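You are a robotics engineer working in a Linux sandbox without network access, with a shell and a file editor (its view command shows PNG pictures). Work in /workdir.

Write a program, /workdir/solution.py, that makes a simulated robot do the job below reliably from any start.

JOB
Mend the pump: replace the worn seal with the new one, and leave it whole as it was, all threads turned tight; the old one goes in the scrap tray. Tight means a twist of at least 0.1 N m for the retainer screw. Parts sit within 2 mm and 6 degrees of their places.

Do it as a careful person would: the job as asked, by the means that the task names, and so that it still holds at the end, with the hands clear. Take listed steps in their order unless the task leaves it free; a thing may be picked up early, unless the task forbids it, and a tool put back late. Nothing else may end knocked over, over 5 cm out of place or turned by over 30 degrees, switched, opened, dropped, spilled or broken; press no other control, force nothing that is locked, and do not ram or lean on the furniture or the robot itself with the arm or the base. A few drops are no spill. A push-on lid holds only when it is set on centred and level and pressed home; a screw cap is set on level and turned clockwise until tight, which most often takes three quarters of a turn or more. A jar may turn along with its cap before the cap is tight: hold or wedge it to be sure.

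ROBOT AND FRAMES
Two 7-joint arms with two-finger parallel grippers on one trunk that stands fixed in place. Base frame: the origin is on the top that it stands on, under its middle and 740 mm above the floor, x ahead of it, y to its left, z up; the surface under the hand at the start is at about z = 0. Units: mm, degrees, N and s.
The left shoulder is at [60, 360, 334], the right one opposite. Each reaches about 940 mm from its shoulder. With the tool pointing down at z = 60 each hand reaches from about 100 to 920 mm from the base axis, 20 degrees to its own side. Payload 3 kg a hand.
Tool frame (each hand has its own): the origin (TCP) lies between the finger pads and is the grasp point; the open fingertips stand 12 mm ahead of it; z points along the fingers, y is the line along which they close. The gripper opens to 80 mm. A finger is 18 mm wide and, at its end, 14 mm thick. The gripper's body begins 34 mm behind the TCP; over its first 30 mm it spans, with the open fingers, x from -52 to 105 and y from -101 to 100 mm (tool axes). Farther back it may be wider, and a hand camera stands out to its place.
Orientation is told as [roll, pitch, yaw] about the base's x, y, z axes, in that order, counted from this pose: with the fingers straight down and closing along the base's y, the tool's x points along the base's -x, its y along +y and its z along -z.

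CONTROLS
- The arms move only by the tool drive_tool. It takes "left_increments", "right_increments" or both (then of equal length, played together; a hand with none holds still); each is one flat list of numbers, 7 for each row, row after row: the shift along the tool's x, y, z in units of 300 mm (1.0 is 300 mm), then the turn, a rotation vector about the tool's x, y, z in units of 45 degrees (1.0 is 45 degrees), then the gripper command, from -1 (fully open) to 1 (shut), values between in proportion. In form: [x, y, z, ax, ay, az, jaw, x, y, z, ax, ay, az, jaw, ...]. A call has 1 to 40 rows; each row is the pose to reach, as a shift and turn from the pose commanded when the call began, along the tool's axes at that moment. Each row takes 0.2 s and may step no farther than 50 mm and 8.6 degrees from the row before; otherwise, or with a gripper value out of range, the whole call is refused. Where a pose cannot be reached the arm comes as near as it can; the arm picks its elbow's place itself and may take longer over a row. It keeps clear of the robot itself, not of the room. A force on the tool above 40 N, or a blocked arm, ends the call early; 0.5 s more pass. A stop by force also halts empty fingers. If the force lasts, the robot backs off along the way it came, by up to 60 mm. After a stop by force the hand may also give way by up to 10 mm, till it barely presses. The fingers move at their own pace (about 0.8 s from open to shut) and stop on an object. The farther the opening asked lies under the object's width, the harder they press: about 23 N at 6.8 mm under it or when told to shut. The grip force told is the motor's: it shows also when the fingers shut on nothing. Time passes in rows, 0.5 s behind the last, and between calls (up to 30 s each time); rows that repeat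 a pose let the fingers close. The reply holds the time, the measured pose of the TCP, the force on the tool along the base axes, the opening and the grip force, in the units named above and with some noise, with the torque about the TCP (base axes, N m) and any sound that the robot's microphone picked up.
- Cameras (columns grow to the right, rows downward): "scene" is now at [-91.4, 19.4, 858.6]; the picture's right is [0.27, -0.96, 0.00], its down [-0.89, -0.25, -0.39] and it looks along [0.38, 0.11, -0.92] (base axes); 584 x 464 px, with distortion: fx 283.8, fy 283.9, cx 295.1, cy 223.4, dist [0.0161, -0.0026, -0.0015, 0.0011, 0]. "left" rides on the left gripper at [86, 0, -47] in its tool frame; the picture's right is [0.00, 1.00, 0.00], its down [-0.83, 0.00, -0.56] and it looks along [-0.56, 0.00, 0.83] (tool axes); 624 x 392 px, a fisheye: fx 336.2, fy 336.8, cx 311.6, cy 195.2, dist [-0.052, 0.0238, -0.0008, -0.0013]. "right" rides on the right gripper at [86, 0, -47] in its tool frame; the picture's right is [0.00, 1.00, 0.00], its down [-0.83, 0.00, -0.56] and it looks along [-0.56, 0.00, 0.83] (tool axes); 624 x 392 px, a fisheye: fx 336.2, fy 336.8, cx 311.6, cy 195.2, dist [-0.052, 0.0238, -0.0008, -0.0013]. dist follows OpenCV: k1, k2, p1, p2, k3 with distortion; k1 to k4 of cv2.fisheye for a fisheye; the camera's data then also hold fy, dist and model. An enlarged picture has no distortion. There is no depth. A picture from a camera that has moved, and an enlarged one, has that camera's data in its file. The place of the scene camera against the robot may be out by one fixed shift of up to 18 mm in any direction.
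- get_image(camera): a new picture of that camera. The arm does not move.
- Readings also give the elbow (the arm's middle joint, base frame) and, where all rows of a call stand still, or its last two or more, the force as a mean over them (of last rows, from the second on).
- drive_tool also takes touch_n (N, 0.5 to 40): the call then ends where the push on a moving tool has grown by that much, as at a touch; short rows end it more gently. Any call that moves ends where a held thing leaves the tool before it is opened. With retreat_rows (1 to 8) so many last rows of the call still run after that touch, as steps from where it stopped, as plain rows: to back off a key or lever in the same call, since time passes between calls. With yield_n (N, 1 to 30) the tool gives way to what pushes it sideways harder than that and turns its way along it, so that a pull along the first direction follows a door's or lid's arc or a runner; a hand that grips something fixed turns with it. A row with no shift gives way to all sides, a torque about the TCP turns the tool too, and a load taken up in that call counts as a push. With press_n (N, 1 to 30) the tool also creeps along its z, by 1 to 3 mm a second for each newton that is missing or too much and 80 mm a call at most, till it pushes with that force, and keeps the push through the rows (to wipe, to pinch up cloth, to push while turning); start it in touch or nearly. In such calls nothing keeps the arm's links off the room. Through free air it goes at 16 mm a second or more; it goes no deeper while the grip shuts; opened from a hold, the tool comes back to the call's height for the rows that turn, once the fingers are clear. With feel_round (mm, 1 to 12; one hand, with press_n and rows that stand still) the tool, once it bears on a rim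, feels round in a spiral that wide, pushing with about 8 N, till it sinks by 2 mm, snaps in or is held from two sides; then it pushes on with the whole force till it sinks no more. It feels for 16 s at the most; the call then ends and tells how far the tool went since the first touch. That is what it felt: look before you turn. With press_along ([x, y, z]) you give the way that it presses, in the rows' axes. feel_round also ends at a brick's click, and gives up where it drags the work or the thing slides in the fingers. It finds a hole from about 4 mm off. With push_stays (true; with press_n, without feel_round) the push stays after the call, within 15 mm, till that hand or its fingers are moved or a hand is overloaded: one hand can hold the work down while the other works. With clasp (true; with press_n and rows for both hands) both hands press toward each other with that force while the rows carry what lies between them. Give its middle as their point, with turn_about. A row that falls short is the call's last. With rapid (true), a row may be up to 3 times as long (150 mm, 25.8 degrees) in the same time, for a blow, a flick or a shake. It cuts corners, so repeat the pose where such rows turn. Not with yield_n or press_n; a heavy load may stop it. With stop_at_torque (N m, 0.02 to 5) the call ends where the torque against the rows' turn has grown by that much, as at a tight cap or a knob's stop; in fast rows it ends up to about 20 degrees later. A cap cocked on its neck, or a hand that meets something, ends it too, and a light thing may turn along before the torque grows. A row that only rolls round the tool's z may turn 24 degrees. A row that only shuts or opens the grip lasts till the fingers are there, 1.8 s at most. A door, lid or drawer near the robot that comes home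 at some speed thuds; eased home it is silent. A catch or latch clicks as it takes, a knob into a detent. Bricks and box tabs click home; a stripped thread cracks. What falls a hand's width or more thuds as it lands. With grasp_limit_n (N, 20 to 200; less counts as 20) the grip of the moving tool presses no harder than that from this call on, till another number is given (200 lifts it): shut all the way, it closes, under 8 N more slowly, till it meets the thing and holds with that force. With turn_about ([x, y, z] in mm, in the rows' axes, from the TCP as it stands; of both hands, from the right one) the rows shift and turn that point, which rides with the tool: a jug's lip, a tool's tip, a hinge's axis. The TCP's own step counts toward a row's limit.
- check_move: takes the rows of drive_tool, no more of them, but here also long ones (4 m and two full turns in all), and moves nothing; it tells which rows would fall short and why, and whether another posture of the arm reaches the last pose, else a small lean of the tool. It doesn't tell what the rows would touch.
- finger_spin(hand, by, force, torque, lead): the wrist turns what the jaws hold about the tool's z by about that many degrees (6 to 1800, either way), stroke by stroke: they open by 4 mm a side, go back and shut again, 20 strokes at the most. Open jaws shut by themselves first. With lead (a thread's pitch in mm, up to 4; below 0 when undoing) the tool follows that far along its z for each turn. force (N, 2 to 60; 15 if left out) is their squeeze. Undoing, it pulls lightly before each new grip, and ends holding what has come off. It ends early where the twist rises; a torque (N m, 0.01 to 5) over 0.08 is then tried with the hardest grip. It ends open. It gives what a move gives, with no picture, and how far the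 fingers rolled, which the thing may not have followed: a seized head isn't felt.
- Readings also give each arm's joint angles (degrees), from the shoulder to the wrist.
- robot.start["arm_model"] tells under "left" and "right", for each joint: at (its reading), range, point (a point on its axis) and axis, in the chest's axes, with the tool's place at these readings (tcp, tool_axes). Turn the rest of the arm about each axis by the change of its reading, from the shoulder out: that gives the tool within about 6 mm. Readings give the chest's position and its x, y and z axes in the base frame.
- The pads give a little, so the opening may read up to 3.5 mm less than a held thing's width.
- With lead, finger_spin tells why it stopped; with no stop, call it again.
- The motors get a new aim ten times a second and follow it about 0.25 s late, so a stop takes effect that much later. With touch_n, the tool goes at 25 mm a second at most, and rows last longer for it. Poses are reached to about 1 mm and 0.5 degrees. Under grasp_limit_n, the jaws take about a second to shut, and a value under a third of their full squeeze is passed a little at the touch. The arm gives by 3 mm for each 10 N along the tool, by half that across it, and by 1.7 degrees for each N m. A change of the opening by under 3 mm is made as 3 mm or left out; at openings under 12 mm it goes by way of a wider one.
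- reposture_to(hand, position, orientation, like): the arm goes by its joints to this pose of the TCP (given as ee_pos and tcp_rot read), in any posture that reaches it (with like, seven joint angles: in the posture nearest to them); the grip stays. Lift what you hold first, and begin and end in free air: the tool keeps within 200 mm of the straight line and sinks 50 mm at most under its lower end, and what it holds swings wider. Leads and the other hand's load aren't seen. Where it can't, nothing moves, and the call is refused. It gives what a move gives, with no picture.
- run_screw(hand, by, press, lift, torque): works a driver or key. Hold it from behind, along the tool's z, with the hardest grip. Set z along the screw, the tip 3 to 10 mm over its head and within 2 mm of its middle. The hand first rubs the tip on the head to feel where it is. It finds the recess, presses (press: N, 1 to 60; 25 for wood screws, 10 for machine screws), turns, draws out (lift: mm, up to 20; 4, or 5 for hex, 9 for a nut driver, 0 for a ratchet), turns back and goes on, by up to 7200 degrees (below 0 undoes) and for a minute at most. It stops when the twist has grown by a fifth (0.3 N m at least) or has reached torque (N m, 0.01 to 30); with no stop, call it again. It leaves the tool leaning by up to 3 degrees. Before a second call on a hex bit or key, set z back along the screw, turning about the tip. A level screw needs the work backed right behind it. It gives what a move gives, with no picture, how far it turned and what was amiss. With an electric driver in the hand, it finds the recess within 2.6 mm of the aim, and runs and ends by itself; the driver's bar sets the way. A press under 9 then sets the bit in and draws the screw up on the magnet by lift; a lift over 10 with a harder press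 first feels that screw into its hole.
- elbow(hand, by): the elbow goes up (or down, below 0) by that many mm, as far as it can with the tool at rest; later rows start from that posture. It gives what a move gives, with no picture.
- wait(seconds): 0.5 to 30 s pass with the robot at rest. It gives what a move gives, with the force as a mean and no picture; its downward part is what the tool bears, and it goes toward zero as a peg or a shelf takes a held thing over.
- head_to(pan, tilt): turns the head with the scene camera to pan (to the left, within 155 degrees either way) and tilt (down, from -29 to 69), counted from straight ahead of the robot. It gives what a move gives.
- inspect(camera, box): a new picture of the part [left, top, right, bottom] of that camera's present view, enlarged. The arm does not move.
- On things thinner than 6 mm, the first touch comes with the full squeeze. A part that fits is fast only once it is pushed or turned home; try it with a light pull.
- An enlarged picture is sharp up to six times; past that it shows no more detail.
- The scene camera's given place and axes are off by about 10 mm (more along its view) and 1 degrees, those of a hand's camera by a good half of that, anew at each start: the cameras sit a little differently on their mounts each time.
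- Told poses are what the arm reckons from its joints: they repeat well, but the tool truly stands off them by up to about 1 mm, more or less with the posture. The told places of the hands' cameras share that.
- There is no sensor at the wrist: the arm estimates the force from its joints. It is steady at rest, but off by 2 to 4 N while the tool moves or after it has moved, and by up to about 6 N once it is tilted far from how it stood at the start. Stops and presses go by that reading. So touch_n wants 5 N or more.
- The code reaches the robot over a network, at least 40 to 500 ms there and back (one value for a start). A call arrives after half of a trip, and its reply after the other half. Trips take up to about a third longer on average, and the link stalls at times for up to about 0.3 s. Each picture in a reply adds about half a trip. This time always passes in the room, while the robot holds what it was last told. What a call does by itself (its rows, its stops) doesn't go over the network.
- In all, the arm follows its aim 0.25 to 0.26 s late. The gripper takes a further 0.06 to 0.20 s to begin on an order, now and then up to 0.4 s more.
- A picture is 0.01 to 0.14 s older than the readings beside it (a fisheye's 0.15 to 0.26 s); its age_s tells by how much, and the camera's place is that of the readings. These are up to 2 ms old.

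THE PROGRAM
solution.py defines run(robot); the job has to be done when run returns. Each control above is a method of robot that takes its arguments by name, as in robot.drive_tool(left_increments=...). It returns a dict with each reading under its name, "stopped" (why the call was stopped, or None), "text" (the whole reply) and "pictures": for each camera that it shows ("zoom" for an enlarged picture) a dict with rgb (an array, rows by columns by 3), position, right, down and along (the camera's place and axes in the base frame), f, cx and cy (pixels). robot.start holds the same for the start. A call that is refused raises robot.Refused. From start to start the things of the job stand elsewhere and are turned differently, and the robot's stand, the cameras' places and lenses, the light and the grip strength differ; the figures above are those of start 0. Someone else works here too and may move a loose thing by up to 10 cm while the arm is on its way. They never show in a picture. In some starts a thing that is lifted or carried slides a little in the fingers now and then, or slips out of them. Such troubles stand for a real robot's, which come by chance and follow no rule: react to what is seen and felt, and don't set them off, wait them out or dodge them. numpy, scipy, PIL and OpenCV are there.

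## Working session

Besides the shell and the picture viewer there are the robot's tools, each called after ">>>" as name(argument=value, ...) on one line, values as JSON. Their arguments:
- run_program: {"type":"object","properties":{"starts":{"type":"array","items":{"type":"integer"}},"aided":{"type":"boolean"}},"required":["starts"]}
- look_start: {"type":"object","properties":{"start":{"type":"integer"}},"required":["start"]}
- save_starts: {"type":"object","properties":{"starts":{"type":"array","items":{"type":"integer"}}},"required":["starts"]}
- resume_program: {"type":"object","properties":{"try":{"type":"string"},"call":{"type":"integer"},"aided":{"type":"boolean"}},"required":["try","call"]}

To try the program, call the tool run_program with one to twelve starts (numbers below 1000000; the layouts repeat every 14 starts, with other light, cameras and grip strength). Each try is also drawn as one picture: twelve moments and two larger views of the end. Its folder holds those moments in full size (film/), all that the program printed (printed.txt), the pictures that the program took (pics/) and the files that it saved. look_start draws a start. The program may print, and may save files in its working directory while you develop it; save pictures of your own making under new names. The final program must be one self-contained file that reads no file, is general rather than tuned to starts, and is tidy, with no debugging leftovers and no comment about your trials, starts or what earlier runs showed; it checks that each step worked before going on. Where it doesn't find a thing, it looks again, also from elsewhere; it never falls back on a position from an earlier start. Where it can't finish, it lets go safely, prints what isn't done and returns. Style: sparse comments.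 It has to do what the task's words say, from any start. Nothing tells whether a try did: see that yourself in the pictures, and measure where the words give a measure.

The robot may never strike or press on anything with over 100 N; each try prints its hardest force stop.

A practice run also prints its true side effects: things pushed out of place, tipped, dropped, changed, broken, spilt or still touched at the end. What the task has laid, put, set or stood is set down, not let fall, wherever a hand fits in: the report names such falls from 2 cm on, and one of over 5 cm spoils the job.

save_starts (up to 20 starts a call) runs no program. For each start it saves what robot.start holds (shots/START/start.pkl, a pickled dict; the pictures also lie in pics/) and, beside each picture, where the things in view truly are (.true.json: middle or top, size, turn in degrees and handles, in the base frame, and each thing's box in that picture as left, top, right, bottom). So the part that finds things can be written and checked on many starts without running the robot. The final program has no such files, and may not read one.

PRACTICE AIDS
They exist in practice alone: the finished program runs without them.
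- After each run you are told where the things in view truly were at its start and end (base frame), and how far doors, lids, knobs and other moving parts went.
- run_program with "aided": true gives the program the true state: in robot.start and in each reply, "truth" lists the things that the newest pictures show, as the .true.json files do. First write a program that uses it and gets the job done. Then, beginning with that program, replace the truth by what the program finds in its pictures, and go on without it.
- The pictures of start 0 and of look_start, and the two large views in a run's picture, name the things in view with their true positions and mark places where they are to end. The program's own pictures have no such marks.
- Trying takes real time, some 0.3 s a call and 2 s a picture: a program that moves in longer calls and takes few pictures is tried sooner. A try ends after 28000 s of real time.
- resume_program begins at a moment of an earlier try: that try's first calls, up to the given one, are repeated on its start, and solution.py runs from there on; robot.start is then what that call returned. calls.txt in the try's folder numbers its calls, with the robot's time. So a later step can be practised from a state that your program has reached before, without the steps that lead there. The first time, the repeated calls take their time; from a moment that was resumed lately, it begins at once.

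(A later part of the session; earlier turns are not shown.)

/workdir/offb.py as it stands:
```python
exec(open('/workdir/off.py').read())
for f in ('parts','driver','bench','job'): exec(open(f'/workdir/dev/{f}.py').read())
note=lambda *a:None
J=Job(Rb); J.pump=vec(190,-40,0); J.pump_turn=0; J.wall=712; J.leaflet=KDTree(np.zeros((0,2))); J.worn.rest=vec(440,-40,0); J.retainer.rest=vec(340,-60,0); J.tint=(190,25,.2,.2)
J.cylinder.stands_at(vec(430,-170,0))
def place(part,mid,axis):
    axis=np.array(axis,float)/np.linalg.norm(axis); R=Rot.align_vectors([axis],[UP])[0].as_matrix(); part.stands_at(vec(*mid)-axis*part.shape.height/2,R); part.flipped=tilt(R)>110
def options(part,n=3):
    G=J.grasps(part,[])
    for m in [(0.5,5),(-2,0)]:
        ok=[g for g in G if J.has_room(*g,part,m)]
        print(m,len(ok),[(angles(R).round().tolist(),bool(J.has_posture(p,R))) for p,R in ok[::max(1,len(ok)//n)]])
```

```bash
cd /workdir; ls; wc -l dev/*.py solution.py; cmp solution.py final_056.py && echo same
```

```text
__pycache__
build.sh
cm.py
col.py
dev
dev_v1
dg.sh
ed.py
ev.sh
final_040.py
final_047.py
final_056.py
last.sh
lg.py
mkres.py
mont.py
nt.sh
off.py
offb.py
offc.py
pics
pm.py
recal.py
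runs
shots
slides.py
solution.py
start0
t1.py
t2.py
tags.py
   103 dev/base.py
   433 dev/bench.py
    28 dev/ddrop.py
    54 dev/debug.py
   310 dev/driver.py
    34 dev/drops.py
    25 dev/e1.py
    20 dev/e10.py
    16 dev/e11.py
    18 dev/e2.py
    31 dev/e3.py
    20 dev/e4.py
    16 dev/e5.py
    43 dev/e6.py
     9 dev/e7.py
    21 dev/e8.py
     3 dev/e9.py
    54 dev/exp1.py
    23 dev/exp2.py
    31 dev/h.py
   221 dev/job.py
    98 dev/lib0.py
   215 dev/motion.py
   178 dev/motion_old.py
    66 dev/parts.py
    15 dev/res.py
   114 dev/shapes.py
   153 dev/t1.py
   154 dev/t2.py
    15 dev/tdrop.py
   232 dev/vision.py
   162 dev/x.py
  1630 solution.py
  4545 total
same
```

```bash
cd /workdir; cat dev/bench.py
```

```text
class Bench:
    """What is known of the bench, and how the left hand gets about over it and finds the parts."""

    def __init__(self, robot):
        self.link = Link(robot)
        self.left, self.right = Arm(self.link, "left"), Arm(self.link, "right")
        self.cylinder = Part("cylinder", CYLINDER, [(57, 22), (57, 30)], CYLINDER_SEAT, clear=42, limit=200)
        self.retainer = Part("retainer", RETAINER, [(25.4, 11.8), (38.7, 4)], RETAINER_SEAT, clear=13)
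        self.screw = Part("screw", SCREW, [(10.8, 23), (5, 5)], SCREW_ENTERED, clear=9, sure=5)
        self.worn = Part("worn seal", SEAL, [(42.2, 4), (42.2, 4.5)], SEAL_SEAT, clear=6, shut_to=40.5)
        self.new = Part("new seal", SEAL, [(42.2, 4), (42.2, 4.5)], SEAL_SEAT, clear=6, shut_to=40.5)
        self.posts = [(self.left.shoulder, 100, 450), (self.right.shoulder, 100, 450), (self.left.chest, 70, 900)]
        self.holding = None

    def others(self, part):
        return [other for other in (self.cylinder, self.retainer, self.worn, self.new)
                if other is not part and other.p is not None]

    def stand_back(self):
        arm = self.left
        if arm.p[2] < 280:
            self.hop(*self.moved(arm.p, arm.R, at_height(arm.p if self.far(arm.p) else self.pump + [130, 0, 0], 300)))
        if np.abs(arm.q - PARK).max() < 30:
            arm.follow(arm.joint_way(WAITING))
        elif np.abs(arm.q - WAITING).max() > 15:
            arm.swing(arm.pose_at(WAITING))

    def park(self):
        self.stand_back()
        self.left.follow(self.left.joint_way(PARK))
        self.left.reposture(PARK)

    def come_to_pump(self):
        self.stand_back()
        self.left.swing((self.pump + [20, 0, 280], frame(WORK_YAW)))

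    def towards(self, p):
        return bearing(p - self.left.shoulder)

    def round_shoulder(self, towards, radius):
        return at_height(self.left.shoulder + heading(towards) * radius, 320)

    def moved(self, p, R, to):
        """A pose taken to another place with the same twist of the wrist."""
        return to, turned(self.towards(to) - self.towards(p)) @ R

    def far(self, p):
        """Whether a place is on the left, where tall things stand."""
        return self.towards(p) > -35

    def way_to(self, p, R):
        arm = self.left
        line = np.linspace(*(at_height(end, max(end[2], 200)) for end in (arm.p, p)), 15)
        low = all(self.has_room(place, S) and not self.far(place) for place, S in product(line, (arm.R, R)))
        return arm.arch(p, R, 200 if low else 300)

    def hop(self, p, R):
        self.left.follow(self.way_to(p, R))

    def turn_hand(self, p, R):
        """Readies the left hand for a pose. It makes its large turns only in the open."""
        arm = self.left
        far = self.far(arm.p), self.far(p)
        if any(far) and distance(arm.p[:2], p[:2]) > 120 or angle_between(arm.R, R) > 30:
            start, end = (self.round_shoulder(self.towards(end), 340) if beyond else self.pump + [130, -40, 230]
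                          for end, beyond in zip((arm.p, p), far))
            self.hop(*self.moved(arm.p, arm.R, start))
            crossing = [(self.round_shoulder(-20, 380), frame(-60))] * (far[0] != far[1])
            arm.swing(*crossing, self.moved(p, R, end))

    def travel(self, p, R):
        arm = self.left
        if distance(arm.p[:2], p[:2]) < 25 and angle_between(arm.R, R) < 12:
            return arm.go(p, R)
        self.turn_hand(p, R)
        if not self.far(p):
            return self.hop(p, R)
        arm.follow(self.way_to(p, R)[:2])
        if p[2] < 299 and arm.go(p, R, step=5, touch_n=10):
            raise Trouble("something is in the left hand's way")

    def leaflet_gap(self, points):
        return np.maximum(self.leaflet.query(points[..., :2])[0] - 5, points[..., 2] - LEAFLET_TOP).min()

    def clearance(self, points):
        """How far points stay from the bench, the wall, the leaflet and the pump's body."""
        x, y, z = ((points - self.left.level(self.pump, 0)) @ turned(self.pump_turn)).T
        gaps = [np.max([x0 - x, x - x1, y0 - y, y - y1, z - top], 0) for x0, x1, y0, y1, top in PUMP_BOXES]
        return min(np.min(gaps), z.min() + 3.5, self.leaflet_gap(points), self.wall - 5 - points[..., 0].max())

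    def has_room(self, p, R, part=None, margins=(0.5, 5)):
        """Whether the hand, open for a part, is clear of the pump, the robot's stand and the other parts."""
        posts = self.posts + [(self.pump + heading(self.pump_turn) * side, 4, 126) for side in (34, -34)]
        posts += [(self.pump, 21.5, SEAL_SEAT)] + [other.post for other in self.others(part or self.holding)]
        for outline, margin in zip(hand_outline(part.opening if part else 80), margins):
            points = p + outline @ R.T
            gaps = [np.maximum(distance(points[:, :2], c[:2]) - radius, points[:, 2] - top) for c, radius, top in posts]
            if min(np.min(gaps), self.clearance(points)) < margin:
                return False
        return True

    def wrist_gap(self, q):
        return self.clearance(np.array(self.left.wrist_at(q)))

    def has_posture(self, p, R, gap):
        """Whether the left arm reaches a pose with its elbow and wrist clear of tall things."""
        arm, top = self.left, at_height(p, max(p[2], 200))
        *_, q = arm.postures_along(arm.posture(top, R), product(np.linspace(top, p, 9), [R, R]))
        reached = distance(arm.miss(q, p, R), 0) < 1
        return reached and q[1] < 72 and abs(q[2]) < 25 and -202 < q[6] < 112 and self.wrist_gap(q) > gap

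    def has_way(self, p, R):
        self.turn_hand(p, R)
        arm, way = self.left, self.way_to(p, R)
        return all(self.wrist_gap(q) > 50 for q in arm.postures_along(arm.q, arm.steps(way, 15))) and arm.can_reach(way)

    def choose(self, poses, part=None):
        """The first of the tool poses that has room and that the left arm reaches from above."""
        for *margins, gap in (0.5, 5, 62), (-2, 0, 52):
            refused = []
            for p, R in poses:
                tried = any(distance(p, p1) < 15 and angle_between(R, R1) < 12 for p1, R1 in refused)
                if len(refused) < 180 and not tried and self.has_room(p, R, part, margins):
                    if self.has_posture(p, R, gap) and self.has_way(p, R):
                        note("chosen", p.round(), angles(R).round(), gap, len(refused))  #D
                        return p, R
                    refused.append((p, R))
        raise Trouble(f"the {part.name if part else 'place'} is out of reach")

    def find_pump(self):
        scene = View(self.link.now["pictures"]["scene"])
        for pan in (-10, -30, 30, None):
            for p in sweep(scene, CYLINDER, vec(330, 0, CYLINDER_SEAT), 400, 3):
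                reed = find_reed(self.link.zoom("scene", scene, p + UP * 48.4, 40), p + UP * 48.4)
                if reed:
                    return scene, reed.centre
            if pan is None:
                raise Trouble("the pump is not to be found")
            self.link("head_to", pan=pan, tilt=67)
            scene = self.link.look("scene")

    def survey(self):
        """Finds the pump, trues both hand cameras on it and keeps pictures of the undisturbed bench."""
        scene, mark = self.find_pump()
        self.right.swing((mark + [150, -100, 190], frame(30)))
        top, _ = self.right.calibrate(mark, RIGHT_SIGHTINGS)
        self.right.go(top + [110, -80, 200], frame(150))
        self.right.swing(AWAY)
        self.left.swing(self.left.pose_at(MIDWAY))
        top, self.pump_turn = self.left.calibrate(at_height(top, mark[2]), LEFT_SIGHTINGS)
        self.pump, self.overviews, taken = at_height(top, 0), [], []
        self.cylinder.stands_at(self.left.level(top, CYLINDER_SEAT), turned(self.pump_turn))
        for wish in ([240, -130, 0], [150, -20, 0], [250, 0, 0]):
            taken.append(free_spot(scene, at_height(mark, 0) + wish, taken))
        self.cylinder.rest, self.retainer.rest, spare = (self.left.level(spot + top - mark, 0) for spot in taken)
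        self.screw.rest = self.worn.rest = self.new.rest = spare
        for shift, R in OVERVIEWS:
            self.left.follow(self.left.arch(self.pump + shift, R, 250))
            self.overviews.insert(0, (self.pump + shift, R, self.left.look()))
        self.find_bounds(self.overviews[0][2])

    def find_bounds(self, view):
        """The mat's colour, the wall, and the ground that the leaflet hides beyond the pump."""
        self.tint = mat_tint(view, self.worn.rest)
        rgb, grid = view.plan(self.pump + [300, 270, 0], 190, 8)
        covered = blobs(view.sees(grid) & ~tinted(rgb, *self.tint[:3]), grid)
        hidden = [p[:2] for blob in covered if blob.length > 120 for p in blob.points]
        self.leaflet = KDTree(np.reshape(hidden, (-1, 2)))
        p, _, picture = self.right.first
        self.wall = mat_end(View(picture, self.right.fix, self.right.gain), self.tint, self.right.level(p, 0))
        note("wall", self.wall, np.round(self.tint, 2), self.leaflet.n)  #D

    def locate(self, part, spread=8):
        """Measures a part close to where it should be."""
        view, freedom = part.seen_by(self.left), [5, 5, 5, 8, 8] if part.strayed else [spread, spread]
        fit = Fit(view, part.shape, part.p, freedom, part.R, part.shape.height / 2)
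        if not part.strayed:
            fit = Fit(view, part.shape, fit.p, freedom, part.spun(view, fit))
        if fit.clarity < 2.5 or not part.looks_right(view, fit):
            return False
        part.p, part.R = fit.p, fit.R
        self.settle(part, view)
        return True

    def settle(self, part, view):
        """Slides a part that seems to be about on the bench along the line of sight till it is."""
        if tilt(part.face) < 6 and part.middle[2] < 40:
            part.R = Rot.from_rotvec(np.cross(part.face[:, 2], UP)).as_matrix() @ part.R
        gap, sight = part.points[:, 2].min() - self.left.table, part.p - view.eye
        if gap < (7 if part is self.screw else 2.5):
            part.p = part.p - sight * gap / sight[2]

    def look_down(self, near, aside, radius):
        """An enlarged picture of a place, with the left camera so far aside from over it."""
        frames = [frame(self.towards(near) + turn, 25) for turn in (250, 200, 300, 70)]
        eye = vec(min(near[0], self.wall - 130), near[1], 0) + aside
        poses = [(at_height(eye - R @ CAMERA, z), R) for R in frames for z in (240, 300)]
        self.travel(*self.choose([(p, R) for p, R in poses if p[2] >= 300 or not self.far(p)]))
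        return self.left.zoom(near, radius)

    def lookouts(self, near):
        """Pictures of the whole bench, first where a thing was lost, each with the earlier one from there."""
        beyond = [(self.round_shoulder(towards, 330), frame(towards - 110, 25), None) for towards in (-20, 20, 55)]
        beyond.sort(key=lambda stance: distance(stance[0], near))
        close = self.overviews + [(vec(self.wall - 220, self.pump[1] - 60, 330), frame(180, 25), None)]
        for p, R, before in beyond + close if self.far(near) else close + beyond:
            self.travel(p, R)
            yield self.left.look(), before

    def examine(self, part, near, half):
        """Looks at a place from two sides for a part that lies in any way."""
        out = heading(bearing(near - self.pump - [0, np.clip((near - self.pump)[1], 0, 120), 0])) * 40 * (near[2] < 100)
        views = [self.look_down(near, out + heading(self.towards(near) + 20) * side, part.shape.radius + 1.3 * half[0])
                 for side in (55, -55)]
        shape = BARREL if part.shape is CYLINDER else part.shape
        return [(fit, views) for fit in find_poses(views, shape, near, half)
                if self.clearance(fit.p + shape.points @ fit.R.T) > -9 and part.looks_right(views[0], fit)][:1]

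    def likely_places(self, part):
        """Places where the bench has changed or shows the part's rim, each with the box to search there."""
        arm = self.left
        known = [(other.middle, 18) for other in self.others(part)] + [(c, radius + 30) for c, radius, _ in self.posts]
        on_pump = [(arm.level(self.pump + [0, 10, 0], 122 + part.shape.height / 2), [56, 56, 32])]
        if part is self.screw:
            on_pump.clear()
        elif distance(arm.p[:2], self.pump[:2]) < 20:
            yield on_pump.pop()
        for view, before in self.lookouts(arm.p):
            bench = arm.level(arm.p, 0)
            places = islands(view, self.tint, bench + UP * 10, part.size)
            if part is not self.screw:
                places += list(sweep(view, part.shape, bench, 300, 2))
            if before:
                ignored = [(self.pump + UP * 130, 50)] + [(o.middle, o.shape.radius) for o in self.others(part)]
                places[:0] = changes(before, view, bench + UP * 12, part.shape.radius, ignored)
            for place in places:
                fresh = all(distance(place[:2], spot[:2]) > radius for spot, radius in known)
                possible = self.clearance(arm.level(place, 30)) > -5
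                if fresh and possible and in_the_open(view, self.tint, place, part.size / 2):
                    known.append((place, 18))
                    yield arm.level(place, 10 + part.shape.rims[0][0] / 2), [26, 26, 20]
            if before and on_pump:
                yield on_pump.pop()

    def search(self, part):
        note("!!! search", part.name)  #D
        found = []
        if distance(self.right.p, HOLDING[0]) < 20:
            with suppress(Dropped):
                self.right.go(*ASIDE, step=20)
        for near, half in self.likely_places(part):
            with suppress(Trouble):
                found += self.examine(part, near, half)
            note("place", near.round(), [round(fit.clarity, 1) for fit, _ in found])  #D
            if any(fit.clarity > part.sure for fit, _ in found):
                break
        fit, views = max(found, key=lambda sighting: sighting[0].clarity, default=(None, None))
        if not fit or fit.clarity < 0.75 * part.sure:
            raise Trouble(f"the {part.name} is not to be found")
        part.p, part.R, part.strayed, part.views = fit.p, part.spun(views, fit), True, views + [self.left.look()]
        part.flipped = tilt(fit.R) > 110
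        self.settle(part, views[0])
        note("!!! found", part.name, part.middle.round(1), round(tilt(part.R)), round(fit.score, 2), true(part.name))  #D


class Handling(Bench):
    """Picking parts up, standing them upright and setting them down."""

    def grasps(self, part, failed):
        """Tool poses that close across the part, the squarest and least hemmed in first."""
        towards, spin, options = self.towards(part.p), bearing(part.R[:, 0]) + WORK_YAW, []
        cramped = part.p[2] < 100 and distance(part.p[:2], self.right.shoulder[:2]) < 310
        wanted = towards - 110 if self.far(part.p) else 185 if cramped else WORK_YAW
        bare = bare_bench(part.views, self.tint)
        for turn, pitch in product(range(0, 360, 5), range(-110, 111, 5)):
            R = part.face @ frame(turn, pitch)
            yaw, lean = yaw_of(R), 180 - tilt(R)
            if abs(R[2, 1]) > 0.4 or lean > 52 or any(angle_between(R, other) < 25 for other in failed):
                continue
            cost = 2 * abs(pitch) + lean + 100 * abs(R[2, 1]) + 0.1 * abs(wrap(yaw - wanted))
            if part.shape is CYLINDER and tilt(part.face) < 45:
                cost += abs(wrap(turn, 180)) if part.flipped else 0.5 * abs(wrap(yaw - spin, 180))
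            p = part.contact - R[:, 2] * 9
            tips, body = (p + outline @ R.T for outline in hand_outline(part.opening))
            p = p + max(0, self.left.table + 0.7 - tips[:, 2].min()) * at_height(1.4 * R[:, 2], 1)
            if part.strayed and p[2] < 60:
                cost -= 200 * bare(tips).mean() + 60 * bare(body[:56]).mean()
            options.append((cost, p, R))
        return [option[1:] for option in sorted(options, key=lambda option: option[0])]

    def grasp(self, part):
        arm, failed = self.left, []
        for _ in range(6):
            arm.opening, contact = part.opening, part.contact
            if self.seated(part):
                p, R = contact + UP * 9, frame(WORK_YAW + self.pump_turn)
            else:
                p, R = self.choose(self.grasps(part, failed), part)
            with suppress(Trouble):
                self.travel(p + UP * 45, R)
            if distance(arm.p, p + UP * 45) < 15:
                if not self.locate(part):
                    self.search(part)
                    continue
                p = p + (part.contact - contact) * [1, 1, part.points[:, 2].min() > arm.table + 1]
                if self.close_on(part, p, R):
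                    return self.take_hold(part)
            note("!!! grasp failed", part.name, (arm.p - p).round(1))  #D
            failed.append(R)
            arm.rise(45, step=10)
        raise Trouble(f"the {part.name} cannot be gripped")

    def close_on(self, part, p, R):
        arm = self.left
        arm.go(p + UP * 35, R, step=8, rest=0)
        if arm.go(p, R, step=4, touch_n=12):
            arm.rise(0.5)
        if arm.p[2] - p[2] < 4:
            arm.grip(part.shut_to, part.limit)
            if arm.holds(part.width):
                return True
            arm.grip(part.opening)
        return False

    def seated(self, part):
        return distance(part.p, self.left.level(self.pump, part.seat)) < 9 and tilt(part.R) < 5

    def take_hold(self, part):
        """Counts the part's turn about its axis so that the hand comes to the pump at its working yaw."""
        spin = bearing(part.R.T @ self.left.R[:, 1]) - 90 - WORK_YAW
        part.R = part.R @ turned(spin - wrap(spin, 180) * (part.shape is CYLINDER))
        part.attach(self.left)
        self.holding = part

    def check(self, part, arm=None):
        if not (arm or self.left).holds(part.width):
            raise Dropped(f"the {part.name} left the hand")

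    def lift(self, part):
        self.left.rise(10, step=1.5, rest=0)
        self.left.rise(part.clear + 5 + 20 * part.strayed, step=6, rest=0)
        self.check(part)

    def measure_held(self, part):
        """Sees how the part sits in the fingers, in case it has slid."""
        self.check(part)
        part.track(self.left)
        view, sag, axis = part.seen_by(self.left), part.shape.height / 8, part.R[:, 2]
        fit = Fit(view, part.shape, part.p - UP * sag, [7, 7, 6 + sag, 10, 10], part.R, part.grips[0][1])
        note("slid", part.name, (fit.p - part.p).round(1), round(tilt(fit.R), 1), round(fit.score, 2))  #D
        if fit.score > 0.4:
            part.p, part.R = fit.p - axis * np.clip((fit.p - part.p) @ axis, -0.7, 0.7), part.spun(view, fit)
            part.attach(self.left)

    def lower(self, part, arm, p, R):
        """Brings the held part down by touch."""
        arm.go(p + UP * (10 + part.shape.height / 4), R, step=15, rest=0)
        self.check(part, arm)
        for _ in range(2):
            arm.go(p - UP * 5, R, step=1.5, touch_n=5, rest=0)
            if arm.p[2] - p[2] < 2:
                break
        note("down", part.name, round(arm.p[2] - p[2], 1), angles(R).round())  #D

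    def release(self, part, arm, opening=None):
        part.track(arm)
        arm.grip(opening or part.opening)
        self.holding = None
        arm.rise(48, step=10)

    def slant(self, part):
        """The hand's pitch that would bring the held part level."""
        axis = part.turn[:, 2] * (-1 if part.flipped else 1)
        return float(np.degrees(np.arctan2(axis[0], -axis[2])))

    def set_aside(self, part):
        """Sets the held part level on the bench, or else lays it so that the next grip can."""
        arm, slant, yaws = self.left, self.slant(part), (WORK_YAW, 210, 30)
        if abs(slant) > 58 or part is self.screw:
            slant, yaws = slant - 90 * np.sign(slant), (210, 30) if slant > 0 else (30, 210)
        frames = [frame(yaw, slant * share) for share in np.linspace(1, 0, 11) for yaw in yaws]
        p, R = self.choose([part.resting_pose(part.rest, R) for R in frames], part)
        self.travel(p + UP * 50, R)
        self.lower(part, arm, p, R)
        self.release(part, arm)
        if tilt(part.R) < 10:
            part.stands_at(arm.level(part.p, 0), turned(bearing(part.R[:, 0])))
            if self.locate(part):
                return
        self.search(part)

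    def turn_over(self, part):
        """Passes a part that is upside down to the right hand, which stands it on the bench."""
        left, right = self.left, self.right
        self.stand_back()
        left.swing(PASSING_PART)
        self.measure_held(part)
        part.flipped = False
        axis = part.R[:, 2]
        across = np.cross(axis, left.R[:, 1]) / distance(np.cross(axis, left.R[:, 1]), 0)
        p, R = part.contact + axis * 7.5, np.c_[np.cross(axis, across), across, -axis]
        right.opening = part.opening
        right.swing((p + axis * 110, R))
        right.go(p + axis * 45, R, step=15)
        for back in (0, 3, -2.5):
            right.go(p + axis * back, R, step=3, touch_n=10)
            right.grip(part.shut_to, part.limit)
            passed = right.holds(part.width)
            if passed:
                break
            right.grip(part.opening)
        note("!!! hand-over", passed, (right.p - p).round(1), right.read("contact_force"), true(part.name), part.middle.round(1))  #D
        (left if passed else right).grip(80)
        if passed:
            part.attach(right)
            self.holding = None
        left.go(left.p - left.R[:, 2] * 60, step=8, rest=0)
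        with suppress(Dropped):
            right.go(p + axis * 100, R)
        self.stand_back()
        if passed:
            with suppress(Dropped):
                p, R = part.resting_pose(right.level(part.rest, 0), frame(35))
                right.swing((p + UP * 200, R))
                self.lower(part, right, p, R)
                self.release(part, right)
        right.opening, part.flipped = 80, not passed
        right.rise(max(300 - right.p[2], 10))
        right.swing(AWAY)
        self.come_to_pump()
        self.search(part) if passed else self.set_aside(part)
```

```bash
cd /workdir; cat dev/motion.py; cat offc.py
```

```text
class Link:
    """The robot's controls and its newest readings."""

    def __init__(self, robot):
        self.robot, self.now = robot, robot.start

    def __call__(self, name, **args):
        reply = getattr(self.robot, name)(**args)
        if "left_ee_pos" in reply:
            self.now = reply
        return reply

    def heard(self, sound):
        return any(line.startswith("heard") and sound in line for line in self.now["text"].split("\n"))

    def look(self, camera, *corrections):
        return View(self("get_image", camera=camera)["pictures"][camera], *corrections)

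    def zoom(self, camera, view, point, radius):
        size = vec(*view.rgb.shape[1::-1])
        half = int(np.clip(radius * view.scale(point), 52, size[1] / 2 - 1))
        u, v = np.clip(view.project(point), half, size - half).astype(int).tolist()
        reply = self("inspect", camera=camera, box=[u - half, v - half, u + half, v + half])
        return View(reply["pictures"]["zoom"], view.fix, view.gain)


class Arm:
    def __init__(self, link, side):
        self.link, self.side = link, side
        self.model = link.now["arm_model"][side]
        self.chest = vec(*link.now["chest position"])
        self.shoulder = self.chest + self.model["point"][0]
        self.first = self.p, self.R, link.now["pictures"][side]
        self.opening, self.fix, self.gain, self.table = 80.0, np.zeros(6), 1.0, 0.0

    def read(self, name):
        return np.array(self.link.now[f"{self.side}_{name}"], float)

    p = property(lambda self: self.read("ee_pos"))
    R = property(lambda self: frame(*self.read("tcp_rot")[::-1]))
    q = property(lambda self: self.read("joint angles"))

    def holds(self, width):
        return -4.5 < self.read("finger_gap") - width < 2.3 and self.read("grasp_force") > 2

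    def level(self, p, height):
        return at_height(p, self.table + height)

    def look(self):
        return self.link.look(self.side, self.fix, self.gain)

    def zoom(self, point, radius):
        p, R, picture = self.first
        view = View(picture, self.fix, self.gain)
        return self.link.zoom(self.side, view, p + R @ self.R.T @ (point - self.p), radius)

    def calibrate(self, mark, stances):
        """Finds the camera's mounting error and cast from views of the cylinder's top; returns its place and turn."""
        prior, sightings, greys = np.r_[np.zeros(6), mark], [], []
        weights = 0.15 / vec(4, 4, 7, 0.5, 0.5, 0.5, 100, 100, 2)

        def misses(x):
            seen = [(View(camera, x[:6]).project(x[6:]) - uv) / scale for camera, uv, scale in sightings]
            return np.r_[np.ravel(seen), (x - prior) * weights]

        for yaw, pitch, aside, back in stances:
            R = frame(yaw, pitch)
            for farther in (0, 25):
                self.go(mark - R @ [0, aside, back + farther], R)
                view = self.zoom(mark, 40 if sightings else 75)
                reed = find_reed(view, mark, 35 if sightings else 70)
                if reed:
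                    break
            else:
                raise Trouble(f"the {self.side} camera does not find the cylinder")
            camera = {key: value for key, value in view.picture.items() if key != "rgb"}
            sightings.append((camera, view.project(reed.centre), view.scale(mark)))
            solved = least_squares(misses, np.r_[self.fix, mark])
            self.fix, mark = solved.x[:6], solved.x[6:]
            greys += list(view.colours(reed.centre + circle(20, 0)) + 1e-3)
        self.gain = np.median(np.mean(greys, 1, keepdims=True) / greys, 0)
        self.table = mark[2] - prior[8]
        note("cal", self.side, solved.x.round(3).tolist(), np.abs(solved.fun[:-9]).max().round(2))  #D
        return mark, wrap(bearing(reed.along) - 90, 180)

    def row(self, p, R):
        turn = Rot.from_matrix(self.R.T @ R).as_rotvec(degrees=True)
        return [*((p - self.p) @ self.R / 300).tolist(), *(turn / 45).tolist(), 1 - self.opening / 40]

    def can_reach(self, way):
        rows = [x for pose in self.steps(way, 60)[-40:] for x in self.row(*pose)]
        return self.link("check_move", **{f"{self.side}_increments": rows})["text"].startswith("every")

    def play(self, poses, **options):
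        """Sends poses as rows; tells whether a touch ended the move."""
        while poses:
            rows = [self.row(*pose) for pose in poses[:40]]
            count = next((k for k, row in enumerate(rows) if np.linalg.norm(row[3:6]) > 3.7), len(rows))
            reply = self.link("drive_tool", **{f"{self.side}_increments": sum(rows[:count], [])}, **options)
            stopped = reply["stopped"]
            if stopped and "left the tool" in stopped:
                raise Dropped(stopped)
            if stopped and options:
                return True
            if stopped or (distance(self.p, poses[count - 1][0]) > 15 and "press_n" not in options):
                raise Trouble(stopped or f"the {self.side} arm falls short")
            poses = poses[count:]
        return False

    def steps(self, way, step):
        p, R, legs = self.p, self.R, []
        for p1, R1 in way:
            turn = Rot.from_matrix(R.T @ R1).as_rotvec()
            legs.append((p, R, p1 - p, turn, max(distance(p1, p) / step, np.degrees(distance(turn, 0)) / 7.5, 1e-3)))
            p, R = p1, R1
        ends = np.cumsum([0] + [leg[4] for leg in legs])
        pace = np.ones(int(np.ceil(ends[-1])))
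        if step > 10 and ends[-1] > 1:
            pace = np.r_[0.5, pace[1:], 0.5]
        poses = []
        for s in np.cumsum(pace) / pace.sum() * ends[-1]:
            k = int(np.clip(np.searchsorted(ends, s) - 1, 0, len(legs) - 1))
            p, R, shift, turn, rows = legs[k]
            share = (s - ends[k]) / rows
            poses.append((p + shift * share, R @ Rot.from_rotvec(turn * share).as_matrix()))
        return poses

    def follow(self, way, step=40.0, rest=1, **options):
        poses = self.steps(way, step)
        return self.play(poses + poses[-1:] * rest, **options)

    def go(self, p, R=None, **options):
        return self.follow([(p, self.R if R is None else R)], **options)

    def rise(self, by, **options):
        return self.go(self.p + UP * by, **options)

    def arch(self, p, R, height):
        """A way up, across and down."""
        return [(at_height(self.p, max(height, self.p[2])), self.R), (at_height(p, max(height, p[2])), R), (p, R)]

    def grip(self, opening, limit=200):
        self.opening = min(opening, 80)
        with suppress(Dropped):
            self.play([(self.p, self.R)], grasp_limit_n=limit)

    def press(self, force, seconds, **options):
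        self.play([(self.p, self.R)] * round(seconds * 5), press_n=force, press_along=(-self.R[2]).tolist(), **options)

    def shifted(self, q):
        """How the first joints, at these angles, turn and shift the rest of the arm's model."""
        m, R, t = self.model, np.eye(3), self.chest
        for axis, point, angle, at in zip(m["axis"], np.array(m["point"]), q, m["at"]):
            S = Rot.from_rotvec(np.radians(angle - at) * np.array(axis)).as_matrix()
            t, R = t + R @ (point - S @ point), R @ S
        return t, R

    def pose_at(self, q):
        t, R = self.shifted(q)
        return R @ self.model["tcp"] + t, Rot.from_matrix(R @ np.transpose(self.model["tool_axes"])).as_matrix()

    def wrist_at(self, q):
        """The middles of the wrist and of the forearm's bulge beside it."""
        t, R = self.shifted(q[:5])
        return [t + R @ (self.model["point"][5] - aside * vec(*self.model["axis"][5])) for aside in (0, 75)]

    def miss(self, q, p, R):
        p1, R1 = self.pose_at(q)
        return np.r_[p1 - p, 200 * Rot.from_matrix(R.T @ R1).as_rotvec()]

    def postures_along(self, q, poses):
        """The joint angles that the arm goes through from q on: it moves its joints as little as it can."""
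        for pose in poses:
            miss = self.miss(q, *pose)
            slopes = [100 * (self.miss(q + nudge, *pose) - miss) for nudge in np.eye(7) / 100]
            q = np.clip(q - miss @ np.linalg.pinv(slopes), *np.transpose(self.model["range"]))
            yield q

    def posture(self, p, R):
        """Joint angles for a pose, with the elbow up."""
        sign, towards = self.model["axis"][0][2], bearing(p - self.shoulder)
        low, high = np.transpose(self.model["range"])
        twist = wrap(sign * (towards - yaw_of(R)) + 45) - 45
        seed = np.clip([sign * towards, 0, 0, 130, 0, 50, twist], low + 1, high - 1)
        return least_squares(lambda q: [*self.miss(q, p, R), 0.05 * q[2]], seed, bounds=(low, high), max_nfev=25).x

    def joint_way(self, *postures):
        q, way = self.q, []
        for q1 in np.array(postures, float):
            way += [self.pose_at(q + (q1 - q) * k / 8) for k in range(1, 9)]
            q = q1
        return way

    def reposture(self, like, least=3):
        """Swings the elbow round with the tool in its place. A larger change could take a wide way."""
        if least < np.abs(like - self.q).max() < 90 and abs(like[5] - self.q[5]) < 30:
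            with suppress(self.link.robot.Refused):
                self.link("reposture_to", hand=self.side, position=self.p.tolist(),
                          orientation=angles(self.R).tolist(), like=[float(a) for a in like])

    def straighten(self):
        self.reposture(self.posture(self.p, self.R), 12)

    def swing(self, *poses):
        """A long move by way of the joints, with the elbow up."""
        self.straighten()
        q, way = self.posture(self.p, self.R), []
        for pose in poses:
            q1 = self.posture(*pose)
            way += [self.pose_at(q + (q1 - q) * k / 8) for k in range(1, 8)] + [pose]
            q = q1
        self.follow(way)
        self.straighten()
exec(open('/workdir/offb.py').read())
import time
A=J.left
class Fake(Arm):
    q=property(lambda s:s._q); p=property(lambda s:s.pose_at(s._q)[0]); R=property(lambda s:s.pose_at(s._q)[1])
    def can_reach(s,way):
        lo,hi=np.transpose(s.model['range']); return all(np.all((q>lo)&(q<hi)) for q in s.postures_along(s.q,s.steps(way,15)))
A.__class__=Fake
def th(p,R):
    end=J.round_shoulder(J.towards(p),340) if J.far(p) else J.pump+[130,-40,230]
    A._q=A.posture(*J.moved(p,R,end)); J.n+=1
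J.turn_hand=th; J.retainer.stands_at(vec(340,-60,0))
def grid(xs,ys):
  for y in ys:
    row=[]
    for x in xs:
        place(J.worn,(x,y,4.2),(0,0,1)); J.n=0; t=time.time()
        try: p,R=J.choose(J.grasps(J.worn,[]),J.worn); row.append(f'{yaw_of(R):5.0f}/{180-tilt(R):2.0f}/{J.n}/{time.time()-t:.0f}s')
        except Trouble: row.append(f'   none /{J.n}/{time.time()-t:.0f}s')
    print(y,*row)
```

```bash
cd /workdir; cat dev/job.py; cat dev/drops.py; cat dev/debug.py; cat mkres.py
```

```text
class Job(Handling):
    def __init__(self, robot):
        super().__init__(robot)
        self.driver = Driver(self)

    def carry(self, part, deliver):
        """Takes a part and hands it to `deliver`. What slips out is found, stood upright and taken again."""
        for _ in range(10):
            try:
                two_handed = part.flipped and part not in (self.worn, self.screw)
                if two_handed and self.driver.held:
                    self.driver.use(self.driver.put_back)
                    self.come_to_pump()
                self.take(part)
                slant, twist = self.slant(part), abs(wrap(bearing(part.turn[1]) - 90 - WORK_YAW))
                note("held", part.name, round(slant), round(twist), part.flipped)  #D
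                square = (-52 if part is self.screw else -22) < slant < 12 and twist < 15
                if square and (part is self.worn or not part.flipped):
                    return deliver(part)
                if two_handed and part.flipped and abs(slant) < 35:
                    self.turn_over(part)
                else:
                    self.set_aside(part)
            except Dropped:
                note("!!! dropped", part.name, self.left.p)  #D
                self.holding, self.left.opening, part.fell = None, 80, True
                self.left.rise(max(220 - self.left.p[2], 10))
                self.search(part)
                if part is self.worn and self.in_tray(part):
                    print("The worn seal fell into the tray and was not set down.")
                    return None
        raise Trouble(f"the {part.name} cannot be brought to its place")

    def take(self, part):
        """Lifts a part. If a seal clings to the retainer, both go back for another try."""
        arm = self.left
        for attempt in range(14):
            self.grasp(part)
            if part is not self.retainer or not self.seated(part):
                return self.lift(part)
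            p, R, seat = arm.p, arm.R, arm.level(part.p, SEAL_SEAT)
            sway = R[:, 1] * (attempt % 2)
            arm.play([(p + UP * 0.6 * k + sway * (-1) ** (k // 2), R) for k in range(1, 12)]
                     + [(p + UP * z, R) for z in (8, 11, 14, 17, 17)])
            view = arm.zoom(seat + UP * 10, 34)
            stays, clings = (Fit(view, LIP, seat + UP * z, [2, 2, 1], R @ FLIP).score for z in (0, 17))
            note("stays", round(stays, 2), round(clings, 2))  #D
            if stays > max(clings, 0.4):
                arm.rise(22, step=6, rest=0)
                return self.check(part)
            arm.go(p + UP * 7, R, step=4, rest=0)
            arm.go(p - UP * 3, R, step=1.2, touch_n=5, rest=0)
            arm.grip(part.opening)
            self.holding = None
        raise Trouble("the seal clings to the retainer")

    def install(self, part):
        arm = self.left
        for nudge in (0, 1.3, -1.3, 2.6, -2.6, 0) if part is self.screw else (0, 0, 0, 0):
            place = arm.level(self.pump + heading(WORK_YAW) * nudge, part.seat), turned(self.pump_turn)
            p, R = part.tool_pose(*place)
            self.travel(p + UP * (part.clear + 20), R)
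            self.measure_held(part)
            p, R = part.tool_pose(*place)
            for height in (8, 2):
                arm.go(p + UP * (part.clear + height), R, step=4, rest=0)
            arm.go(p - UP * 3, R, step=1.2, touch_n=6, rest=0)
            zs = [round(arm.p[2] - p[2], 1)]  #D
            if part in (self.cylinder, self.retainer):
                arm.press(14, 3)
                zs.append(round(arm.p[2] - p[2], 1))  #D
            if arm.p[2] - p[2] > 1.8 and part is not self.screw:
                arm.press(10, 2, feel_round=3)
                zs.append(round(arm.p[2] - p[2], 1))  #D
            note("install", part.name, *zs, (arm.p - p)[:2].round(1))  #D
            if arm.p[2] - p[2] < 2.5:
                self.release(part, arm)
                part.stands_at(*place)
                return self.confirm(part)
            self.lift(part)
        raise Trouble(f"the {part.name} does not go home")

    def confirm(self, part):
        """Sees that a part sits on the pump, and so where the pump now stands."""
        if not (self.screw_is_in() if part is self.screw else self.locate(part, 2.5)):
            raise Dropped(f"the {part.name} does not sit on the pump")
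        note("confirm", part.name, (part.p - self.pump).round(1))  #D
        if part is not self.screw:
            self.pump = at_height(part.p, 0)

    def screw_is_in(self):
        head = self.left.level(self.pump, SCREW_LOOSE)
        return Fit(self.left.zoom(head, 25), HEAD, head, [4, 4]).score > 0.4

    def sight_pump(self, shape, height):
        arm = self.left
        for above in (60, 80):
            self.travel(arm.level(self.pump, height + above), frame(WORK_YAW))
            fit = Fit(arm.zoom(arm.level(self.pump, height + 5), 34), shape, arm.level(self.pump, height), [8, 8])
            if fit.score > 0.38:
                note("sight", (fit.p - self.pump).round(1))  #D
                self.pump = at_height(fit.p, 0)
                return
        raise Trouble("the piston is not to be seen")

    def find_tray(self):
        arm = self.left
        self.turn_hand(self.round_shoulder(50, 320), leaning(50, 10, 0))
        for towards in (50, 65, 35, 50):
            arm.go(self.round_shoulder(towards, 320), leaning(towards, 10, 0))
            tray = find_tray(arm.look(), arm.level(arm.p, TRAY_RIM), 300)
            if tray:
                out = at_height(tray.centre - arm.shoulder, 0) + [7, 0, 0]
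                R = leaning(bearing(out), max(0, (320 - distance(out, 0)) / 4), tray.turn)
                arm.go(tray.centre + UP * 90, R)
                fit = Fit(arm.look(), TRAY, tray.centre, [20, 20, 0, 0, 0, 8], turned(tray.turn))
                if fit.score > 0.35:
                    return arm.level(fit.p, TRAY_FLOOR), R
        raise Trouble("the scrap tray is not to be found")

    def in_tray(self, part):
        if not tinted(part.views[0].colours(part.middle + circle(25, 0)), *RED).any():
            return False
        floor, R = self.find_tray()
        return np.all(np.abs((part.middle - floor) @ R) < [41, 56, 24])

    def scrap(self, part):
        arm = self.left
        floor, R = self.find_tray()
        self.lower(part, arm, floor + [7, 0, 13], R)
        arm.rise(1, rest=0)
        self.release(part, arm, part.width + 6)
        arm.rise(40)
        if not any(distance(p, floor) < 45 for p in sweep(arm.look(), SEAL, floor, 80, 2)):
            raise Dropped("the worn seal is not in the tray")

    def remove_cylinder(self):
        self.travel(self.cylinder.contact + UP * 54, frame(WORK_YAW + self.pump_turn))
        if self.locate(self.cylinder):
            self.pump_turn = bearing(self.cylinder.R[:, 0])
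        self.carry(self.cylinder, self.set_aside)

    def remove_retainer(self):
        self.driver.use(self.driver.withdraw)
        self.come_to_pump()
        self.sight_pump(RETAINER, RETAINER_SEAT)
        self.worn.stands_at(self.left.level(self.pump, SEAL_SEAT))
        self.retainer.stands_at(self.left.level(self.pump, RETAINER_SEAT))
        self.carry(self.retainer, self.set_aside)

    def fit_seal(self):
        arm, part = self.left, self.new
        self.sight_pump(PISTON, SEAL_SEAT)
        self.travel(self.pump + [130, -40, 230], frame(185))
        for part.p in sweep(arm.look(), SEAL, arm.level(arm.p, STAND_TOP), 260, 3):
            if self.locate(part):
                break
        else:
            self.search(part)
        self.carry(part, self.install)

    def fit_retainer(self):
        self.carry(self.retainer, self.install)
        note("screw in", self.screw_is_in())  #D
        if self.retainer.fell and not self.screw_is_in():
            self.search(self.screw)
            self.carry(self.screw, self.install)

    def fit_cylinder(self):
        self.come_to_pump()
        self.sight_pump(RETAINER, RETAINER_SEAT)
        self.carry(self.cylinder, self.install)
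        self.left.rise(110)
        self.stand_back()

    def steps(self):
        driver = self.driver
        return [("find the pump", self.survey),
                ("take off the cylinder", self.remove_cylinder),
                ("undo the screw", lambda: driver.use(driver.drive, False)),
                ("take off the retainer", self.remove_retainer),
                ("scrap the worn seal", lambda: self.carry(self.worn, self.scrap)),
                ("fit the new seal", self.fit_seal),
                ("refit the retainer", self.fit_retainer),
                ("tighten the screw", lambda: driver.use(driver.drive, True)),
                ("put the driver back", lambda: driver.use(driver.put_back)),
                ("refit the cylinder", self.fit_cylinder)]

    def put_down(self, arm, spot, R):
        if arm.read("finger_gap") > 3 and arm.read("grasp_force") > 2:
            arm.swing((at_height(spot, 300), R))
            arm.go(arm.level(spot, 10), step=4, touch_n=8)
            arm.grip(80)
            arm.rise(280)

    def give_up(self):
        """Sets down what the hands hold and takes them clear."""
        left, right, driver = self.left, self.right, self.driver
        steps = [lambda: left.rise(max(300 - left.p[2], 10), step=15), lambda: right.rise(50, step=10), driver.withdraw,
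                 lambda: self.put_down(left, self.worn.rest, frame(180)), self.stand_back,
                 lambda: driver.put_back() if driver.held else self.put_down(right, self.worn.rest, frame(35))]
        for step in steps:
            with suppress(Trouble, self.link.robot.Refused):
                step()


def run(robot):
    job = Job(robot)
    todo = job.steps()
    try:
        while todo:
            todo[0][1]()
            todo.pop(0)
    except Exception as trouble:
        log(traceback.format_exc())  #D
        job.give_up()
        print(f"Stopped: {trouble}. Not done: {', '.join(name for name, _ in todo)}.")
    else:
        print("The pump is mended.")


# practice harness: opens the fingers during carries
H=dict(job=None,plan=None,rng=None)
PARTS=("cylinder","retainer","worn seal","new seal"); CHANCE=0.4; EDGE=0.35
_carry=Job.carry
def carry(self,part,deliver):
    H["job"]=self
    if H["rng"] is None: H["rng"]=np.random.default_rng(int(abs(self.link.robot.start["pictures"]["scene"]["position"][0]*1000)))
    r=H["rng"]; H["plan"]=None
    if part.name in PARTS and r.random()<CHANCE:
        H["plan"]=["edge",r.uniform(2,60)] if r.random()<EDGE else ["path",r.uniform(20,1100 if part is self.worn else 280)]
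    return _carry(self,part,deliver)
Job.carry=carry
_play=Arm.play
def play(self,poses,**options):
    plan=H["plan"]
    if plan and self.side=="left" and H["job"].holding and not options:
        p,R=self.p,self.R; C=H["job"].pump
        for k,(p1,R1) in enumerate(poses):
            d=distance(p,p1); r0,r1=distance(p[:2],C[:2]),distance(p1[:2],C[:2]); s=None
            if plan[0]=="edge" and (r0-plan[1])*(r1-plan[1])<0 and d>5: s=(plan[1]-r0)/(r1-r0)
            if plan[0]=="path":
                plan[1]-=d
                if plan[1]<0 and d>5: s=1
            if s is not None:
                H["plan"]=None; at=p+(p1-p)*s; v=(p1-p)/d*H["rng"].uniform(2,12)
                _play(self,poses[:k]+[(at-v*0.7,R1)]); self.opening=80
                note("!!! INJECT",plan[0],(at-C).round())
                _play(self,[(at+v*j,R1) for j in (0.3,1.3,2.3)])
                raise Dropped("injected")
            p=p1
    return _play(self,poses,**options)
Arm.play=play


# ---- development only
import traceback, pickle, re
np.set_printoptions(suppress=True, legacy="1.25")
_LOG = open("log.txt","w")
DBG = dict(n=0, truth={}, prev={}, fits=[])
def log(*a):
    print(*a, file=_LOG); _LOG.flush()
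def note(*a):
    log(f"   >>{DBG['n']}",*a)
def true(name):
    t=DBG["truth"].get({"cylinder":"finned cylinder","retainer":"seal retainer","screw":"retainer screw"}.get(name,name)); return t and (t.get("centre") or t.get("top"), t.get("tilt"))
def true_tip(arm,R):
    t=DBG["truth"].get("electric cross screwdriver shaft"); return t and ((vec(*t["pivot"])-arm.p)@R).round(1)
_call = Link.__call__
def _logged(self, name, **args):
    DBG["n"] += 1
    try:
        o = _call(self, name, **args)
    except self.robot.Refused as e:
        log(DBG["n"], name, "REFUSED", e); raise
    for t in o.get("truth") or []:
        DBG["truth"][t["name"]] = t
    h = args.get("hand") or ("left" if "left_increments" in args else "right" if "right_increments" in args else None)
    if name == "check_move": log(DBG["n"], name, o["text"][:200])
    elif h:
        extra = [l[:160] for l in o["text"].split("\n") if not l.startswith(("clock","left_","right_","chest","head pan","stopped in","stops so far")) and "joints allow" not in l]
        opts = {k: v for k, v in args.items() if not k.endswith("increments") and k not in ("hand","position","orientation","like","press_along")}
        log(DBG["n"], name[:5], h[0], o["clock"], o[h+"_ee_pos"], o[h+"_tcp_rot"], "F", o[h+"_contact_force"], "Tz", o[h+"_ft_torque"][2], "g", o[h+"_finger_gap"], o[h+"_grasp_force"], "q", [round(x) for x in o[h+"_joint angles"]], opts or "", str(o["stopped"] or "")[:110], extra or "")
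    elif name in ("inspect", "get_image"):
        log(DBG["n"], name, args.get("camera"))
    ch = []
    for t in o.get("truth") or []:
        if "shaft" in t["name"]: continue
        s = (t.get("centre") or t.get("top"), t.get("yaw"), t.get("tilt")) if "now" not in t else t["now"]
        key = t["name"] + str("top" in t)
        if DBG["prev"].get(key) != s: ch.append(f"{t['name'][:14]} {s}")
        DBG["prev"][key] = s
    if ch: log("      T:", "; ".join(ch))
    return o
Link.__call__ = _logged
_fit = Fit.__init__
def _fitted(self, view, shape, p, spread, *a, **k):
    _fit(self, view, shape, p, spread, *a, **k)
    name = next((n for n, v in globals().items() if v is shape), "?")
    DBG["fits"].append(dict(n=DBG["n"], shape=name, p=p, spread=spread, args=a, fp=self.p, fR=self.R, score=self.score))
    if not isinstance(view, list): log(f"   fit{DBG['n']}", name, len(spread), self.p.round(1), (self.p-p).round(1), "tilt", round(tilt(self.R)), "yaw", round(bearing(self.R[:,0]),1), "score", round(self.score,2))
Fit.__init__ = _fitted
_run = run
def run(robot):
    try: _run(robot)
    except Exception: log(traceback.format_exc()); print(traceback.format_exc()[-300:])
    pickle.dump(DBG["fits"], open("fits.pkl","wb"))
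# mkres.py RUN 'code' -> dev/res.py : rebuilds the job's state for resume_program
import sys,re,pickle,numpy as np
r=sys.argv[1]; t=open(f'runs/{r}/log.txt').read()
F={m.group(1):eval(m.group(2)) for m in re.finditer(r'cal (\w+) (\[.*?\])',t)}
w=re.search(r'wall (\S+) \[(.*?)\]',t); S=pickle.load(open('shots/0/start.pkl','rb'))
def plain(x): return {k:plain(v) for k,v in x.items() if k!='rgb'} if isinstance(x,dict) else np.asarray(x).tolist()
st={k:plain(S[k]) for k in ('arm_model','pictures','chest position','left_ee_pos','left_tcp_rot','right_ee_pos','right_tcp_rot')}
open('dev/res.py','w').write(f'''

ST={st!r}
for v in ST["pictures"].values(): v["rgb"]=np.zeros((392,624,3),np.uint8); v["position"]=np.array(v["position"])
def run(robot):
    class Rb: start=ST
    job=Job(Rb); job.link.robot,job.link.now=robot,robot.start; F={F!r}
    for a in (job.left,job.right):
        a.fix=np.array(F[a.side][:6]); a.table=F[a.side][8]-158.4; a.opening=0 if a.read("grasp_force")>2 else float(a.read("finger_gap"))
    job.pump=at_height(F["left"][6:],0); job.pump_turn=0; job.wall={w.group(1)}; job.tint=({",".join(w.group(2).split())}); job.leaflet=KDTree(np.zeros((0,2)))
    job.cylinder.rest,job.retainer.rest,sp=(job.left.level(job.pump+w,0) for w in ([240,-130,0],[150,-20,0],[250,0,0])); job.screw.rest=job.worn.rest=job.new.rest=sp
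    job.cylinder.stands_at(job.cylinder.rest); job.overviews=[(job.pump+s,R,None) for s,R in OVERVIEWS[::-1]]; d=job.driver
    try:
        {sys.argv[2]}
    except Exception: log(traceback.format_exc()); print(traceback.format_exc()[-400:])
''')
```

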